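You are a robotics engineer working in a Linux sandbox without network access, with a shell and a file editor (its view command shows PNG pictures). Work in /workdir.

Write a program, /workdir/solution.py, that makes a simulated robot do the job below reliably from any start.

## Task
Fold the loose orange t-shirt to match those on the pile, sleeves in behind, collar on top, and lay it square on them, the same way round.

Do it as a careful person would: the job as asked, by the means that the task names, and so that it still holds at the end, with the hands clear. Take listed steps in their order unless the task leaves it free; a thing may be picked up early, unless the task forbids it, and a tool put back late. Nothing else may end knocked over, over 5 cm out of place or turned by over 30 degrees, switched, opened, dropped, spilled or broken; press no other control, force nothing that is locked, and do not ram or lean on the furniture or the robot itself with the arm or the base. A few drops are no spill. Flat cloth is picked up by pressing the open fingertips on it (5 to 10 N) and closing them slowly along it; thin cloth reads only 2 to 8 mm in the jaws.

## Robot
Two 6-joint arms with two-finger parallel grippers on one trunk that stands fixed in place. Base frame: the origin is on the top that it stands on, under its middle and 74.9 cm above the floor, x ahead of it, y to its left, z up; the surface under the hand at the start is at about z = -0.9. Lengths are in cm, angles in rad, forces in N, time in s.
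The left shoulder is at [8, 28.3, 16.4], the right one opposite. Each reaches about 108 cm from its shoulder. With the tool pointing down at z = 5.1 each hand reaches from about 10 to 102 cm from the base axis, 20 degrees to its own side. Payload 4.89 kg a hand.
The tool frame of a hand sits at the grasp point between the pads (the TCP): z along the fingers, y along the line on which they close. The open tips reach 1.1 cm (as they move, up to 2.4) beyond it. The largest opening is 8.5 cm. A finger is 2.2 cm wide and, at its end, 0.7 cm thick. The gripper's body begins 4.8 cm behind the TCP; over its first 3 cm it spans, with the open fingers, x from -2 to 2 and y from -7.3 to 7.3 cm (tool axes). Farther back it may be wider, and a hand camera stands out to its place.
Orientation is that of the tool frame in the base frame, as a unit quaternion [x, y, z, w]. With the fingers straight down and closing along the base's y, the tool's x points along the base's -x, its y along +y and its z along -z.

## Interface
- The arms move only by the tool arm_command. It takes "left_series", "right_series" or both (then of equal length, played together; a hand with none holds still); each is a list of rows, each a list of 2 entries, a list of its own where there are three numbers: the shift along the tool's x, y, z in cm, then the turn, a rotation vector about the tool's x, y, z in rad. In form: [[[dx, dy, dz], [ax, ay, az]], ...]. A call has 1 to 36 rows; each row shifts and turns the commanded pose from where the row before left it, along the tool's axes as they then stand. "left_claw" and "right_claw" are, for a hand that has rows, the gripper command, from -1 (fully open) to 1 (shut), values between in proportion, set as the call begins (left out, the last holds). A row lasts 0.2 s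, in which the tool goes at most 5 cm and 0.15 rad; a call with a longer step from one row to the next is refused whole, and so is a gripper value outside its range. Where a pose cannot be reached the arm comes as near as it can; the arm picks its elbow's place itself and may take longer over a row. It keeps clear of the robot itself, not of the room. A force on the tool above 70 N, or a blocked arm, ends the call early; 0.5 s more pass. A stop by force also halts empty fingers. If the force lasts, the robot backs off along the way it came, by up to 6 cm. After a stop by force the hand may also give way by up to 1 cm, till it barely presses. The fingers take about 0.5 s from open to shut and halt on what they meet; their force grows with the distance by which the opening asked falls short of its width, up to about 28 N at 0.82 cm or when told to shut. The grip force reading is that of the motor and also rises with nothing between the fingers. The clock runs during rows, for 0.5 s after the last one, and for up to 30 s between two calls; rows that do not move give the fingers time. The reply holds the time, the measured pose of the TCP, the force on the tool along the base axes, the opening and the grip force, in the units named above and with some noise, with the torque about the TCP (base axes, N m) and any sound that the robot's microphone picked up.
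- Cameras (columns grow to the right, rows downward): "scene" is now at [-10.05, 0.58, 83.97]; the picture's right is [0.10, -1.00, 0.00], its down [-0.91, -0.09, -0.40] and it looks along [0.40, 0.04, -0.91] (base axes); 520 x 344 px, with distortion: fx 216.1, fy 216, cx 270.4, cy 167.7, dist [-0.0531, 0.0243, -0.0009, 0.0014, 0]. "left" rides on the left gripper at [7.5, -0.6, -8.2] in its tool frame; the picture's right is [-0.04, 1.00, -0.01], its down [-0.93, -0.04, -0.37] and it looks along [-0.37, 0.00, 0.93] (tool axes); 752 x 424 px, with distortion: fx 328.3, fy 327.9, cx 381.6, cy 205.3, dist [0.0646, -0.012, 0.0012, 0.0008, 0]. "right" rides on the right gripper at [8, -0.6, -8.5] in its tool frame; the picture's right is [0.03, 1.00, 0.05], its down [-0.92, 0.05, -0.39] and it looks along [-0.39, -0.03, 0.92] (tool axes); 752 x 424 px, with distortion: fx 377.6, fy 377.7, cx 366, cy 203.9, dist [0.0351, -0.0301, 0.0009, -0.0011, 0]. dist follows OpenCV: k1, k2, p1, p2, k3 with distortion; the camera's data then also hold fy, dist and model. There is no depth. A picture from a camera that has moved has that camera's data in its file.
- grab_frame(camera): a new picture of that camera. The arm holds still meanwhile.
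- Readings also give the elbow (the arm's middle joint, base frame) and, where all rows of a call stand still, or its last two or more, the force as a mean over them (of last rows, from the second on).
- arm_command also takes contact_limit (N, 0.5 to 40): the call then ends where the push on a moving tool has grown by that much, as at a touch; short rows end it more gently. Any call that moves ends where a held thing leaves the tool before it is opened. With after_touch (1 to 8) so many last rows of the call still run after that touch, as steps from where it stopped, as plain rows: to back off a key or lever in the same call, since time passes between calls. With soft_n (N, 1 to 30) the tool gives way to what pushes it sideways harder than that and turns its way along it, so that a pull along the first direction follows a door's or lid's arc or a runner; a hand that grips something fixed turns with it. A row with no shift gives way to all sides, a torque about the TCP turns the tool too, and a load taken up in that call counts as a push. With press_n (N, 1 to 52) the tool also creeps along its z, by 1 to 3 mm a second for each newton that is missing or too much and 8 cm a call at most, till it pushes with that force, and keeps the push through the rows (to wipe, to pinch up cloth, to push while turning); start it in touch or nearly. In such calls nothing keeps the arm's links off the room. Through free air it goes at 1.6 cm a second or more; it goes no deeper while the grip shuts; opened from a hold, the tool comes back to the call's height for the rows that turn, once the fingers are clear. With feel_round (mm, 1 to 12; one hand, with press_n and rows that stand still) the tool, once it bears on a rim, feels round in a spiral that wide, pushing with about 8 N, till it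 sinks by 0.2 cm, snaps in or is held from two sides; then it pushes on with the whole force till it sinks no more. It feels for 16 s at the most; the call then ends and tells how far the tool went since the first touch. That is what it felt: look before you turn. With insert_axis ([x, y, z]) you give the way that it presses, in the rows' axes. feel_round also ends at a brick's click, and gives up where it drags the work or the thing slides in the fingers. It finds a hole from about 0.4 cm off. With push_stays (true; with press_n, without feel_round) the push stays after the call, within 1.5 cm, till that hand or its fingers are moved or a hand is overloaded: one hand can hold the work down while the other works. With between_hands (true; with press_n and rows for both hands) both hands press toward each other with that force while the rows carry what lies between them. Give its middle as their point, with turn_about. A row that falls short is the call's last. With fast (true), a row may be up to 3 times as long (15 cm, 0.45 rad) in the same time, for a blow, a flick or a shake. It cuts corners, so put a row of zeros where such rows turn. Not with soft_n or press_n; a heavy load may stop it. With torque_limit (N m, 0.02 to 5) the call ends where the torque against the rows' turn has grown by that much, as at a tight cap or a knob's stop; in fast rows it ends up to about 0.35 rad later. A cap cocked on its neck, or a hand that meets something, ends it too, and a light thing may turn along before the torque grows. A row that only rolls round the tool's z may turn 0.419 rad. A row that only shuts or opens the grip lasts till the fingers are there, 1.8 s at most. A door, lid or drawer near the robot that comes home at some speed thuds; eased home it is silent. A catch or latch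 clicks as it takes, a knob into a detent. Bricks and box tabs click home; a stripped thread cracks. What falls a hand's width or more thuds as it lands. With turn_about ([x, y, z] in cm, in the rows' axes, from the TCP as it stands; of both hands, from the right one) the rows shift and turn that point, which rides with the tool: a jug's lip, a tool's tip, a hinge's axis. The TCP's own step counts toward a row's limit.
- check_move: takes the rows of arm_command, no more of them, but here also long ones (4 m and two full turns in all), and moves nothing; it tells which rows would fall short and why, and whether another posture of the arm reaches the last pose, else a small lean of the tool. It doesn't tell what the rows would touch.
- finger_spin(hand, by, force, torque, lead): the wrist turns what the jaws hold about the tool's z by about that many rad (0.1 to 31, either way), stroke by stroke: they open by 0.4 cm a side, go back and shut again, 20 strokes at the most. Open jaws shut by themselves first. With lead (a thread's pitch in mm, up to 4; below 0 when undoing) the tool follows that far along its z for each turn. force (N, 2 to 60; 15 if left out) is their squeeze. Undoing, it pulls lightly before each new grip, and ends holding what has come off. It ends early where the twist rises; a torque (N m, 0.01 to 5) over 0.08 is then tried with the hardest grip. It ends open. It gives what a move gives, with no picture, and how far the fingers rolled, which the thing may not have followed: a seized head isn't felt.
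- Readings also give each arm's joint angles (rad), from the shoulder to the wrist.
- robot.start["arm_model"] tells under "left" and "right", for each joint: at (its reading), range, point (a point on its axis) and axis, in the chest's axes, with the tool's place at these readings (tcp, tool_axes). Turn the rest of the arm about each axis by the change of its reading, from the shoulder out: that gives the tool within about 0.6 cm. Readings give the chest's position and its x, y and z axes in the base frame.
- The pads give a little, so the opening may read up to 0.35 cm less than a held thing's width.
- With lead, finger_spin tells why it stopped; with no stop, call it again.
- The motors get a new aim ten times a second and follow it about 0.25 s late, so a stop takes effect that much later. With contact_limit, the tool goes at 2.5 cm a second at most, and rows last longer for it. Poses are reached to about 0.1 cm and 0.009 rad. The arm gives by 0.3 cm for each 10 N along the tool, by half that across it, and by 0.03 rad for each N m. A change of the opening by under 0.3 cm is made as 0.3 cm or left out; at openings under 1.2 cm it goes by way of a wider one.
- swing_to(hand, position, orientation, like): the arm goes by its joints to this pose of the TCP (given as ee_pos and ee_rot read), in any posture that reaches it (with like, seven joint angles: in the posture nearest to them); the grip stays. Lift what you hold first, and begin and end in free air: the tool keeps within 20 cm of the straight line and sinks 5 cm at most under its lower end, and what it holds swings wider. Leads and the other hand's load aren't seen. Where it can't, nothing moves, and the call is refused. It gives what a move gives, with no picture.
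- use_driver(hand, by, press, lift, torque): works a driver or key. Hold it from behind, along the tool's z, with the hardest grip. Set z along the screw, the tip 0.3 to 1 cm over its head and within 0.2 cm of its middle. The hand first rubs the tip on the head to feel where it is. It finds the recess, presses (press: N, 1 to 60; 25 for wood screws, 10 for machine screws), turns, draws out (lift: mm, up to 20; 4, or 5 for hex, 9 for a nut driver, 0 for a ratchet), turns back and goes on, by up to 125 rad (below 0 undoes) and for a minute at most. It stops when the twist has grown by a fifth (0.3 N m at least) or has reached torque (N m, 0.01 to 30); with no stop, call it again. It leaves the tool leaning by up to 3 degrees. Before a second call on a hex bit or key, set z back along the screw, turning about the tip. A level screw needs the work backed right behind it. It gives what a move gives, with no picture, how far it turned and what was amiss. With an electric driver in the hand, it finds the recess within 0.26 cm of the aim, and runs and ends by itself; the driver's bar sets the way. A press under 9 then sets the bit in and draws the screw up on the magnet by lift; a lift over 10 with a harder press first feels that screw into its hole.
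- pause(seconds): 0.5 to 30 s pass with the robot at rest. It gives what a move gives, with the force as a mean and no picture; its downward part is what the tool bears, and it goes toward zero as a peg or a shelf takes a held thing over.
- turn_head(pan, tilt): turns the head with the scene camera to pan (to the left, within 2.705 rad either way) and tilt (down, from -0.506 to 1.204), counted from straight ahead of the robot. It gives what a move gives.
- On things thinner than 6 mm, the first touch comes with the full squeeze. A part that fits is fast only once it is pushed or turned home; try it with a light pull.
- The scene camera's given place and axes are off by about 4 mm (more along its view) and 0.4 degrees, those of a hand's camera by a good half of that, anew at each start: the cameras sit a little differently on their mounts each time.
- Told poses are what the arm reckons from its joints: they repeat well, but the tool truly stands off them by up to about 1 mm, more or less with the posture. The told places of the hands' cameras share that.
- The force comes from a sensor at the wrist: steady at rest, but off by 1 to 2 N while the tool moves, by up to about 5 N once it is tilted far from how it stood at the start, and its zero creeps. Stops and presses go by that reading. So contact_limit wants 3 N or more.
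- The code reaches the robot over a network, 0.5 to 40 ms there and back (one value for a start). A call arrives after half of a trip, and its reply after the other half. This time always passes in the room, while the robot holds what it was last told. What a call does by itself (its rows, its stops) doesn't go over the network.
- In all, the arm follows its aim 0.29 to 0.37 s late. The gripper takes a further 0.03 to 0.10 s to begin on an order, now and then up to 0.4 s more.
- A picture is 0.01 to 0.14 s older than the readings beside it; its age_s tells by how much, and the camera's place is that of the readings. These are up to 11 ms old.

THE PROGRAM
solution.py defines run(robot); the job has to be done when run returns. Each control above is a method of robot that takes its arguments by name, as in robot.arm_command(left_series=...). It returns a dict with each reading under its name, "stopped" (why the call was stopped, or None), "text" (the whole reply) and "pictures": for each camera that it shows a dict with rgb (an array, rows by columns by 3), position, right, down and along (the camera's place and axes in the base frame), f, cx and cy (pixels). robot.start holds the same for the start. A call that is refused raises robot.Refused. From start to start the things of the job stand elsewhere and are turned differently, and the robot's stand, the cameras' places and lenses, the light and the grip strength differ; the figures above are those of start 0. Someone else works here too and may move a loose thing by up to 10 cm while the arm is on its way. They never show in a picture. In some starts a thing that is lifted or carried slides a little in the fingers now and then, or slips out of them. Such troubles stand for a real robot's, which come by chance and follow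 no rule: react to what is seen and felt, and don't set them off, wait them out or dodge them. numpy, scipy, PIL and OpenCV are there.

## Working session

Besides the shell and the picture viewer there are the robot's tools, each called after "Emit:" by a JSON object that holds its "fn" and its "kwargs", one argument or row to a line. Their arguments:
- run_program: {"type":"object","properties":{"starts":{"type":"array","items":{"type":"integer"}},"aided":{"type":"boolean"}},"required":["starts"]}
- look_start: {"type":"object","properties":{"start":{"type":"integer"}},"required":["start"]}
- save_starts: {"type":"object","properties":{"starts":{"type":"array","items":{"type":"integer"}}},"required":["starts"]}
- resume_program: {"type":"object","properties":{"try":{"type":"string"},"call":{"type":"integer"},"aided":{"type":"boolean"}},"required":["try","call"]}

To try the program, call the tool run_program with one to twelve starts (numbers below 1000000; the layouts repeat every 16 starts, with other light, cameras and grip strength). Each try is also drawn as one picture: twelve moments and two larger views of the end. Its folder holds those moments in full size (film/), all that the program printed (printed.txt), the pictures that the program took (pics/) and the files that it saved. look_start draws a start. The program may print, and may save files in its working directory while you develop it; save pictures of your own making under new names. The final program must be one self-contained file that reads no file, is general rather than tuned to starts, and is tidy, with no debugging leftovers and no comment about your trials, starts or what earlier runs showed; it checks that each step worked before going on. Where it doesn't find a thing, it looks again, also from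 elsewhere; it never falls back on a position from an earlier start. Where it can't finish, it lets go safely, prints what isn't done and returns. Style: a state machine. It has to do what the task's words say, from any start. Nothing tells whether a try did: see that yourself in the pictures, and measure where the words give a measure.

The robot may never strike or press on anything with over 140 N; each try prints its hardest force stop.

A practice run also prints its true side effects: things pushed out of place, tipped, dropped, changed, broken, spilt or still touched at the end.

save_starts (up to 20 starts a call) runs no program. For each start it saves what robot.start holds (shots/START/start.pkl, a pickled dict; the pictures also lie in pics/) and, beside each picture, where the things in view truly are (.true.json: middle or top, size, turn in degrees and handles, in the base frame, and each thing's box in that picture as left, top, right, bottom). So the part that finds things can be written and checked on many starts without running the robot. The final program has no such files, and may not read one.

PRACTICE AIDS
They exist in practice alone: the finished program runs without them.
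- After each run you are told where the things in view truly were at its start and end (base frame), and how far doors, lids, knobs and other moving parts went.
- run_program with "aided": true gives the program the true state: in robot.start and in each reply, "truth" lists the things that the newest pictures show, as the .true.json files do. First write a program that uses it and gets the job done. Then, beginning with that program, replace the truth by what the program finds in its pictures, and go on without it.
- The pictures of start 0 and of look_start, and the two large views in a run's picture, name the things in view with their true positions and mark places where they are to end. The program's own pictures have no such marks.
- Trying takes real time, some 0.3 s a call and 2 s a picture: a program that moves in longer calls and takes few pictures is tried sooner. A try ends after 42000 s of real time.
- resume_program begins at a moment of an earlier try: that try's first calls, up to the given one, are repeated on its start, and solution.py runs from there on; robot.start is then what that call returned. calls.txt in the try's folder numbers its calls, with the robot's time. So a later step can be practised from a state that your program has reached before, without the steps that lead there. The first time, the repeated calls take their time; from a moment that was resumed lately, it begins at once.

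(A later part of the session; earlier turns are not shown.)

```bash
cd /workdir && ls && ls src dev runs | head -120 && wc -l src/*.py && cat src/a_geometry.py src/b_arm.py
```

```text
dev
pics
runs
shots
solution.py
src
start0
dev:
base.py
cal.py
cal2.py
cmp.py
cmp2.py
cmp3.py
e1.py
e2.py
e3.py
e4.py
e5.py
e5a.py
e6.py
e6a.py
e7.py
e7a.py
e8.py
fake.py
lay.py
mk.py
mont.py
s1.py
util.py

runs:
002_start1
003_start5
005_start21
005_start37
005_start5
005_start53
006_start21
006_start37
006_start5
006_start53
006_start69
006_start85
007_start11
009_start101
009_start117
009_start133
009_start149
009_start165
009_start181
009_start21
009_start37
009_start5
009_start53
009_start69
009_start85
010_start101
010_start117
010_start133
010_start149
010_start21
010_start37
010_start5
010_start53
010_start69
010_start85
011_start101
011_start117
011_start133
011_start149
011_start165
011_start181
011_start21
011_start37
011_start5
011_start53
011_start69
011_start85
012_start101
012_start117
012_start133
012_start149
012_start165
012_start181
012_start21
012_start37
012_start5
012_start53
012_start69
012_start85
013_start0
013_start13
013_start4
014_start0
014_start1
014_start10
014_start11
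014_start12
014_start13
014_start14
014_start15
014_start3
014_start4
014_start6
014_start7

src:
a_geometry.py
b_arm.py
c_hands.py
d_vision.py
   76 src/a_geometry.py
  182 src/b_arm.py
   93 src/c_hands.py
   21 src/d_vision.py
  372 total
import itertools
from collections import namedtuple

import cv2
import numpy as np
from scipy import ndimage
from scipy.optimize import least_squares
from scipy.spatial.transform import Rotation

HANDS = ("left", "right")
OTHER = {"left": "right", "right": "left"}
UP = np.array([0.0, 0.0, 1.0])
FULL_OPENING = 8.5


# ---------------------------------------------------------------- geometry

def unit(angle):
    return np.stack([np.cos(angle), np.sin(angle), np.zeros_like(angle)], -1)


def bearing(vector):
    return np.arctan2(vector[..., 1], vector[..., 0])


def wrap(angle):
    return (angle + np.pi) % (2 * np.pi) - np.pi


def length(vector):
    return np.linalg.norm(vector, axis=-1)


class Frame:
    """A level frame on a garment: a runs across it, l toward its collar, h up."""

    def __init__(self, origin, yaw):
        self.origin, self.yaw = np.array(origin, float), float(yaw)
        self.along, self.across = unit(self.yaw), unit(self.yaw - np.pi / 2)
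        self.axes = np.array([self.across, self.along, UP])

    def __call__(self, a, l, h=0.0):
        return self.origin + np.stack(np.broadcast_arrays(a, l, h), -1) @ self.axes

    def local(self, points):
        return (points - self.origin) @ self.axes.T

    def moved(self, a=0.0, l=0.0, h=0.0, turn=0.0):
        return Frame(self(a, l, h), self.yaw + turn)

    def pose(self, a, l, h, yaw=0.0, lean_a=0.0, lean_l=0.0):
        """Tool poses (x, y, z, yaw, lean x, lean y); the wrist leans the way of the lean."""
        a, l, h, yaw, lean_a, lean_l = np.broadcast_arrays(a, l, h, yaw, lean_a, lean_l)
        lean = np.stack([lean_a, lean_l], -1) @ self.axes[:2, :2]
        return np.concatenate([self(a, l, h), (self.yaw + yaw)[..., None], lean], -1)


def orientation(pose):
    """At yaw 0 and no lean the fingers point down and close along the base's y."""
    zero = np.zeros_like(pose[..., 0])
    lean = Rotation.from_rotvec(np.stack([-pose[..., 5], pose[..., 4], zero], -1))
    spin = Rotation.from_rotvec(np.stack([zero, zero, pose[..., 3]], -1))
    return lean * spin * Rotation.from_quat([0, 1, 0, 0])


def pose_from(position, quaternion):
    rotation = Rotation.from_quat(quaternion)
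    back = rotation.apply(-UP)
    lean = unit(bearing(back))[:2] * np.arctan2(length(back[:2]), back[2])
    upright = Rotation.from_rotvec([lean[1], -lean[0], 0]) * rotation
    return np.array([*position, bearing(upright.apply([-1, 0, 0])), *lean])


def finger_reach(opening):
    """How far the fingertips stand out beyond the TCP."""
    return 2.4 - 1.3 * (opening / FULL_OPENING) ** 2


# ---------------------------------------------------------------- the arms' reach and room

CLEARANCE = 2.5
Hold = namedtuple("Hold", "path balls room cost")


def gap(centres_a, radii_a, centres_b, radii_b):
    """The least clearance between two sets of balls, for each of a row of postures."""
    square = ((centres_a ** 2).sum(-1)[..., :, None] + (centres_b ** 2).sum(-1)[..., None, :]
              - 2 * centres_a @ np.swapaxes(centres_b, -1, -2))
    return (np.sqrt(np.abs(square)) - radii_a[:, None] - radii_b).min((-1, -2))


class Arm:
    """One arm, elbow up, as a chain of balls: tells how much room a tool pose leaves."""

    # Balls of the hand in the tool frame: x, y, z, radius.
    HAND = np.array([[0, 1.5, 0, 1.8], [0, -1.5, 0, 1.8], [0, 4.2, -5.5, 2.7], [0, -4.2, -5.5, 2.7],
                     [0, 0, -9, 3.8], [0, 0, -13.5, 4], [-3.3, 0, -9.5, 2.8], [7.5, 0, -10, 2.8]])
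    MAST = np.array([[0, 0, 2, 5.5], [2.5, 0, 9, 3.5], [-6, 0, 9, 4], [-8, 0, 3, 4]]
                    + [[-0.27 * (z - 5), 0, z, 2.6] for z in range(12, 82, 4)])
    RADII = np.r_[7.5, 7, 7, 7.5, [5.2] * 7, 7.5, 6.5, 6.5, [4.4] * 7, 5, 4.5, 5.7, 4.5, 5.7, 4.3, 4.3,
                  HAND[:, 3]]
    TRUNK, FOREARM, WRIST, GRIPPER = slice(0, 11), slice(14, 21), slice(21, None), slice(28, None)

    def __init__(self, model, chest):
        point = np.array(model["point"])
        self.base = point[0] + chest
        self.side = np.sign(self.base[1])
        inward = (point[1] - point[0]) / length(point[1] - point[0])
        self.offsets = (point[[1, 3, 5]] - point[0]) @ inward
        self.upper = length(np.cross(point[3] - point[0], inward))
        self.fore = length(point[4] - point[3])
        self.link = abs((point[6] - point[5]) @ model["axis"][5])
        self.tool = abs((np.array(model["tcp"]) - point[5]) @ model["axis"][6])
        self.swing_limit, self.roll_limit = model["range"][0][1], model["range"][6][1]

    def posture(self, poses):
        """For each pose: the balls' centres, and the room (cm) to joint ends, arm and mast."""
        axes = orientation(poses).as_matrix()
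        back = -axes[:, :, 2]
        wrist = poses[:, :3] + self.tool * back
        radius = length((wrist - self.base)[:, :2])
        swing = (bearing(wrist - self.base)
                 + self.side * np.arcsin(np.minimum(self.offsets[2] / radius, 1)))
        outward, inward = unit(swing), unit(swing - self.side * np.pi / 2)
        link = np.cross(back, inward) * self.side
        bend = length(link)
        link /= bend[:, None]
        knuckle = wrist - self.link * link
        span = knuckle - self.offsets[2] * inward - self.base
        reach = length(span)
        cosine = (self.upper ** 2 + reach ** 2 - self.fore ** 2) / (2 * self.upper * reach)
        rise = np.arctan2(span[:, 2], (span * outward).sum(-1)) + np.arccos(np.clip(cosine, -1, 1))
        elbow = self.base + self.upper * (np.cos(rise)[:, None] * outward + np.sin(rise)[:, None] * UP)
        roll = np.arctan2(-(axes[:, :, 1] * link).sum(-1), -(axes[:, :, 0] * link).sum(-1))
        roll = poses[:, 3] - swing + wrap(roll - poses[:, 3] + swing)

        foot = np.broadcast_to(self.base, wrist.shape)
        upper_side, fore_side = self.offsets[0] * inward, self.offsets[1] * inward
        chain = [(foot - 10 * UP, 0), (foot, 1), (foot + upper_side, 2), (elbow + upper_side, 8),
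                 (elbow + fore_side, 2), (foot + span + fore_side, 8), (knuckle, 2), (wrist, 2),
                 (wrist - 7 * back, 2)]
        balls = [chain[0][0]]
        for (start, _), (end, count) in zip(chain, chain[1:]):
            balls += [start + (end - start) * (k + 1) / count for k in range(count)]
        balls += [poses[:, :3] + axes @ ball[:3] for ball in self.HAND]
        balls, radii = np.stack(balls, 1), self.RADII
        room = [self.upper + self.fore - 0.5 - reach, reach - 15.5, radius - self.offsets[2] - 1.5,
                20 * (self.roll_limit - 0.03 - abs(roll)), 20 * (self.swing_limit - abs(swing)),
                20 * (bend - 0.3), gap(balls, radii, self.MAST[:, :3], self.MAST[:, 3]) - 1.5]
        for part, other in ((self.WRIST, self.TRUNK), (self.GRIPPER, self.FOREARM)):
            room.append(gap(balls[:, part], radii[part], balls[:, other], radii[other]) - CLEARANCE)
        return balls, np.min(room, 0)

    def polar(self, pose):
        """A pose as seen from the arm's base: bearing, distance, height, yaw against the bearing, lean."""
        offset = pose[..., :2] - self.base[:2]
        result = np.array(pose)
        result[..., 0], result[..., 1] = bearing(offset), length(offset)
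        result[..., 3] -= result[..., 0]
        return result

    def cartesian(self, polar):
        result = np.array(polar, float)
        result[..., 3] += result[..., 0]
        result[..., :2] = self.base[:2] + result[..., 1:2] * unit(result[..., 0])[..., :2]
        return result

    def unwound(self, path):
        """The same path with its yaw in the full turn that suits the last joint."""
        yaw = self.polar(path)[:, 3]
        middle = (yaw.max() + yaw.min()) / 2 - 0.25 * self.side
        return path + [0, 0, 0, wrap(middle) - middle, 0, 0]


def subdivided(paths, step, turn):
    """Equally long paths with each leg cut into pieces of at most this step (cm) and turn (rad)."""
    legs = np.diff(paths, axis=1)
    counts = np.maximum(length(legs[..., :3]) / step, length(legs[..., 3:]) / turn).max(0)
    marks = np.r_[0, np.cumsum(np.maximum(np.ceil(counts), 1))]
    ticks = np.arange(marks[-1] + 1)
    return [np.stack([np.interp(ticks, marks, column) for column in path.T], 1) for path in paths]


class Planner:
    """Deals paths out to the hands and finds ways through free air."""

    AMPLE = 4.0

    def __init__(self, start):
        self.arms = {hand: Arm(start["arm_model"][hand], start["chest position"]) for hand in HANDS}
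        self.random = np.random.default_rng(0)

    def raised(self, hand):
        """A pose in which the arm hides little from the scene camera."""
        arm = self.arms[hand]
        return arm.cartesian([-0.2 * arm.side, 46, 38, 0, 0, 0])

    def aside(self, hand):
        """A pose that leaves the middle to the other arm."""
        arm = self.arms[hand]
        return arm.cartesian([0.55 * arm.side, 45, 40, 0, 0, 0])

    def holds(self, hand, path, leans, half_turns=(0, 1)):
        """The ways for one hand to do a path: jaws either way round, leaning across them."""
        arm, ways = self.arms[hand], list(itertools.product(leans, half_turns))
        sideways = np.c_[np.zeros((len(path), 4)), unit(path[:, 3])[:, :2]]
        paths = [arm.unwound(path + lean * sideways + [0, 0, 0, np.pi * k, 0, 0]) for lean, k in ways]
        balls, room = arm.posture(np.concatenate(paths))
        return [Hold(path, centres, rooms.min(), 4 * abs(lean)) for path, centres, rooms, (lean, _)
                in zip(paths, np.split(balls, len(ways)), np.split(room, len(ways)), ways)]

    def share(self, paths, leans=(0.0,)):
        """The feasible ways to give two paths to the two hands, as (score, paths), best first."""
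        found = []
        for left_path, right_path in (paths, paths[::-1]):
            lefts = [hold for hold in self.holds("left", left_path, leans) if hold.room > 0]
            rights = lefts and [hold for hold in self.holds("right", right_path, leans) if hold.room > 0]
            for left, right in itertools.product(lefts, rights):
                between = gap(left.balls, Arm.RADII, right.balls, Arm.RADII).min() - CLEARANCE
                if between > 0:
                    score = min(between, left.room, right.room, self.AMPLE) - left.cost - right.cost
                    found.append((score, {"left": left.path, "right": right.path}))
        return sorted(found, key=lambda option: -option[0])

    def alone(self, hand, hold):
        """The room for a hold while the other arm is aside."""
        idle, _ = self.arms[OTHER[hand]].posture(self.aside(OTHER[hand])[None])
        return min(hold.room, gap(hold.balls, Arm.RADII, idle, Arm.RADII).min() - CLEARANCE, self.AMPLE)

    def room(self, paths, laden):
        """The room at each pose of both hands' paths; from a laden hand hangs the folded shirt."""
        balls, rooms = zip(*(self.arms[hand].posture(paths[hand]) for hand in HANDS))
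        rooms = [*rooms, gap(balls[0], Arm.RADII, balls[1], Arm.RADII) - CLEARANCE]
        if laden:
            path, trunk = paths[laden], balls[HANDS.index(laden)][:, Arm.TRUNK]
            cloth = np.stack([path[:, :3] + a * unit(path[:, 3]) - depth * UP
                              for a in (-6, 0, 6) for depth in (3, 10, 17)], 1)
            rooms += [gap(cloth, np.full(9, 2.5), Arm.MAST[:, :3], Arm.MAST[:, 3]),
                      gap(cloth, np.full(9, 2.5), trunk, Arm.RADII[Arm.TRUNK])]
        return np.min(rooms, 0)

    def routes(self, starts, goals, laden=None):
        """Yields clear ways to the goals: the plain arch first, then ever wider detours."""
        share = np.linspace(0, 1, 25)[:, None]
        arch = np.sin(np.pi * share) ** 0.75
        for spread in np.linspace(0, 1.5, 900):
            paths = {hand: np.tile(starts[hand], (len(share), 1)) for hand in HANDS}
            for hand, goal in goals.items():
                arm = self.arms[hand]
                start, end = arm.polar(starts[hand]), arm.polar(goal)
                detour = spread * self.random.normal(0, [0.3, 8, 8, 0.5, 0.15, 0.15])
                detour[2] = abs(detour[2]) + min(length(goal[:2] - starts[hand][:2]) / 5, 4)
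                pace = np.exp(spread * self.random.normal(0, 0.5, 6))
                progress = share * pace / (1 + share * (pace - 1))
                paths[hand] = arm.cartesian(start + progress * (end - start) + arch * detour)
            room = self.room(paths, laden)
            if room.min() >= min(room[0], room[-1], 2.5) - 0.3:
                yield paths
```

```bash
cd /workdir && cat src/c_hands.py src/d_vision.py dev/s1.py dev/util.py
```

```text
# ---------------------------------------------------------------- moving the hands

class Trouble(Exception):
    """A step did not work; the job has to take stock before it goes on."""


class Hands:
    """Runs paths of poses on the robot and checks that they were followed."""

    def __init__(self, robot, planner):
        self.robot, self.planner, self.reading = robot, planner, robot.start

    def pose(self, hand):
        pose = pose_from(self.reading[hand + "_ee_pos"], self.reading[hand + "_ee_rot"])
        joints = self.reading[hand + "_joint angles"]
        wound = self.planner.arms[hand].side * (joints[6] - joints[0])
        pose[3] = wound + wrap(pose[3] - wound)
        return pose

    def opening(self, hand):
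        return self.reading[hand + "_gripper_width"]

    def picture(self, camera):
        return self.robot.grab_frame(camera=camera)["pictures"][camera]

    @staticmethod
    def rows(path):
        rotations = orientation(path)
        inverse = rotations[:-1].inv()
        shifts, turns = inverse.apply(np.diff(path[:, :3], axis=0)), (inverse * rotations[1:]).as_rotvec()
        return np.stack([shifts, turns], 1).tolist()

    def command(self, rows, opening=None, **options):
        for hand in rows:
            options[hand + "_series"] = rows[hand]
            if opening is not None:
                options[hand + "_claw"] = float(1 - 2 * opening / FULL_OPENING)
        self.reading = self.robot.arm_command(**options)
        if self.reading["stopped"] and "contact_limit" not in options:
            raise Trouble(self.reading["stopped"])

    def stay(self, hands, count, opening=None, **options):
        self.command({hand: np.zeros((count, 2, 3)).tolist() for hand in hands}, opening, **options)

    def follow(self, paths, step=2.5, turn=0.12, opening=None, **options):
        """Goes through the poses of these paths, from where the hands are."""
        fine = subdivided([np.vstack([self.pose(hand), paths[hand]]) for hand in paths], step, turn)
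        for first in range(0, len(fine[0]) - 1, 36):
            part = {hand: path[first:first + 37] for hand, path in zip(paths, fine)}
            self.command({hand: self.rows(part[hand]) for hand in part}, opening, **options)
            miss = max(length(self.pose(hand)[:3] - part[hand][-1, :3]) for hand in part)
            if self.reading["stopped"]:
                return
            if miss > 1.5 and not options:
                raise Trouble("an arm fell short of its path")

    def shift(self, shifts, **options):
        self.follow({hand: self.pose(hand) + np.r_[shift, 0, 0, 0] for hand, shift in shifts.items()},
                    **options)

    def in_reach(self, paths):
        """Asks the robot itself about paths that begin where the hands are."""
        count = len(next(iter(paths.values())))
        picks = np.linspace(0, count - 1, min(count, 37)).round().astype(int)
        try:
            reply = self.robot.check_move(**{hand + "_series": self.rows(paths[hand][picks]) for hand in paths})
        except self.robot.Refused:
            return False
        return "would fall short" not in reply["text"]

    def travel(self, paths, opening=None, laden=None):
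        """Goes through free air to where these paths begin, if the way and the paths are in reach."""
        starts = {hand: self.pose(hand) for hand in HANDS}
        paths = {hand: np.atleast_2d(path) for hand, path in paths.items()}
        count = max(map(len, paths.values()))
        routes = self.planner.routes(starts, {hand: paths[hand][0] for hand in paths}, laden)
        for route in itertools.islice(routes, 4):
            if self.in_reach({hand: np.vstack([route[hand][:-1:2], np.broadcast_to(paths[hand], (count, 6))])
                              for hand in paths}):
                step, turn = (2.5, 0.09) if laden else (4.8, 0.14)
                self.follow({hand: route[hand][2::2] for hand in paths}, step, turn, opening)
                return True
        return False

    def begin(self, options, opening=None):
        """Travels to the beginning of the best option that is in reach, and returns its paths."""
        for _, paths in options[:8]:
            idle = {hand: self.planner.aside(hand) for hand in HANDS if hand not in paths}
            if self.travel({**paths, **idle}, opening):
                return paths
        raise Trouble("no way to reach the work")


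# ---------------------------------------------------------------- seeing

def densified(polygon, step=0.5):
    closed = np.vstack([polygon, polygon[:1]])
    marks = np.r_[0, np.cumsum(length(np.diff(closed, axis=0)))]
    return np.stack([np.interp(np.arange(0, marks[-1], step), marks, column) for column in closed.T], 1)


def project(picture, points):
    """Columns and rows of points in a picture; far outside it for points that it can't show."""
    rays = points - picture["position"]
    depth = np.maximum(rays @ picture["along"], 1e-3)
    x, y = rays @ picture["right"] / depth, rays @ picture["down"] / depth
    k1, k2, p1, p2, k3 = picture.get("dist", np.zeros(5))
    r2 = x * x + y * y
    radial = 1 + r2 * (k1 + r2 * (k2 + r2 * k3))
    column = picture["cx"] + picture["f"] * (x * radial + 2 * p1 * x * y + p2 * (r2 + 2 * x * x))
    row = picture["cy"] + picture.get("fy", picture["f"]) * (y * radial + 2 * p2 * x * y + p1 * (r2 + 2 * y * y))
    return [np.where(r2 < 2.6, pixel, -99).astype(np.float32) for pixel in (column, row)]

def look(hands,planner,frame,outline,stereo=True):
    opts=[]
    for k in range(12):
        F=frame.moved(turn=k*np.pi/6);p=F.local(frame(*outline.T));lo,hi=p.min(0),p.max(0)
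        H=max(1.2*(hi[1]-lo[1])+6,.6*(hi[0]-lo[0])+8);c=(lo+hi)/2
        path=F.pose(c[0]+np.array([-4.5,4.5]),c[1]+5.4,H-10,lean_l=.25)
        for hand in HANDS:
            hold,=planner.holds(hand,path,(0,),(0,));r=planner.alone(hand,hold)
            if r>0: opts.append((r-H/5-abs(planner.arms[hand].polar(hold.path[0])[3])/4,{hand:hold.path}))
    paths=hands.begin(sorted(opts,key=lambda o:-o[0]),8.5);hand,=paths
    hands.picture(hand);hands.follow({hand:paths[hand][[1,1]]});hands.picture(hand)
def run(robot):
    P=Planner(robot.start);H=Hands(robot,P)
    print(H.travel({h:P.raised(h) for h in HANDS}))
    robot.turn_head(pan=0,tilt=1.2);T=robot.grab_frame(camera='scene')['truth']
    robot.turn_head(pan=-1.2,tilt=1.2);T=T+robot.grab_frame(camera='scene')['truth']
    import pickle;pickle.dump(T,open('T.pkl','wb'))
    sh=[t for t in T if t['name']=='orange t-shirt'][0];c=np.array(sh['own_corners']);o=(c[0]+c[1])/2
    F=Frame(o,bearing(np.array(sh['neck'])-o))
    look(H,P,F,np.array([[-16.6,0],[16.6,0],[26,34],[-26,34],[5,45],[-5,45]]))
    p=max([t for t in T if t['name'].startswith('folded')],key=lambda t:t['top_z'])
    D={(60,-28):65,(26,-14):65,(47,-46):33,(36,-15):15,(56,-21):41,(54,-43):19.5,(24,-15):-45,(33,37):200,(47,-40):-23,(22,-12.5):0,(35,38):90,(-8.6,-18):-50,(-7,-23):10,(37,40.5):165,(21.5,24):189}
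    y=D[min(D,key=lambda k:length(np.array(k)-p['centre'][:2]))]
    look(H,P,Frame(np.array(p['centre'])+.8*UP,np.radians(y)),np.array([[-9,-11],[9,-11],[9,11],[-9,11]]))
import numpy as np, cv2, json, pickle
from PIL import Image
def load(path):
    d=json.load(open(path[:-4]+'.json'))
    d={k:(np.array(v) if isinstance(v,list) else v) for k,v in d.items()}
    d['rgb']=np.array(Image.open(path).convert('RGB'));return d
def project(p,P):
    P=np.asarray(P,float)-p['position']
    z=P@p['along'];x=P@p['right']/z;y=P@p['down']/z
    k1,k2,p1,p2,k3=p['dist'];r=x*x+y*y;g=1+k1*r+k2*r*r+k3*r**3
    u=p['f']*(x*g+2*p1*x*y+p2*(r+2*x*x))+p['cx'];v=p['fy']*(y*g+p1*(r+2*y*y)+2*p2*x*y)+p['cy']
    bad=(z<1)|(r>2.6)
    return np.where(bad,-99,u),np.where(bad,-99,v)
def top(p,z,x0=-15,x1=85,y0=-65,y1=65,s=8):
    X,Y=np.meshgrid(np.arange(x1,x0,-1/s),np.arange(y1,y0,-1/s),indexing='ij')
    u,v=project(p,np.stack([X,Y,X*0+z],-1))
    return cv2.remap(p['rgb'],u.astype('f4'),v.astype('f4'),cv2.INTER_CUBIC)
def grid(im,x0=-15,x1=85,y0=-65,y1=65,s=8,step=10):
    im=im.copy()
    for x in range(int(np.ceil(x0/step))*step,int(x1)+1,step):
        r=int((x1-x)*s);im[r:r+1,::4]=255;cv2.putText(im,str(x),(0,r),0,.4,(255,255,0))
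    for y in range(int(np.ceil(y0/step))*step,int(y1)+1,step):
        c=int((y1-y)*s);im[::4,c:c+1]=255;cv2.putText(im,str(y),(c,10),0,.4,(255,255,0))
    return im
def local(p,o,yaw,z,a=(-30,30),l=(-5,50),s=14,step=5,g=True):
    v=np.array([np.cos(yaw),np.sin(yaw)]);u=np.array([v[1],-v[0]])
    L,A=np.meshgrid(np.arange(l[1],l[0],-1/s),np.arange(a[0],a[1],1/s),indexing='ij')
    P=np.stack([o[0]+A*u[0]+L*v[0],o[1]+A*u[1]+L*v[1],A*0+z],-1)
    U,V=project(p,P);im=cv2.remap(p['rgb'],U.astype('f4'),V.astype('f4'),cv2.INTER_CUBIC)
    if g:
      for x in range(int(np.ceil(l[0]/step))*step+step,int(l[1])+1,step):
        r=int((l[1]-x)*s);im[r:r+1,::5]=255;cv2.putText(im,str(x),(0,r),0,.4,(255,255,0))
      for y in range(int(np.ceil(a[0]/step))*step,int(a[1]),step):
        c=int((y-a[0])*s);im[::5,c:c+1]=255;cv2.putText(im,str(y),(c,10),0,.4,(255,255,0))
    return im
def hmap(ps,o,yaw,zs,a=(-15,15),l=(-15,15),s=9,sig=.7):
    sc=[];ims=[]
    for z in zs:
        f=[]
        for p in ps:
            im=local(p,o,yaw,z,a,l,s,g=False);g=np.log(im.astype('f4').mean(2)+8)
            g=cv2.GaussianBlur(g,(0,0),.09*s)-cv2.GaussianBlur(g,(0,0),.45*s)
            f.append(g/np.sqrt(cv2.GaussianBlur(g*g,(0,0),.5*s)+1e-6))
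        sc.append(cv2.GaussianBlur(f[0]*f[1],(0,0),sig*s));ims.append(im)
    sc=np.array(sc);k=sc.argmax(0)
    k=cv2.medianBlur(k.astype('u1'),9).astype(int)
    return np.asarray(zs)[k],np.take_along_axis(sc,k[None],0)[0],np.take_along_axis(np.array(ims),k[None,...,None],0)[0]
def hcol(h,lo,hi): return cv2.applyColorMap(np.clip((h-lo)/(hi-lo)*255,0,255).astype('u1'),cv2.COLORMAP_TURBO)[...,::-1].copy()
```

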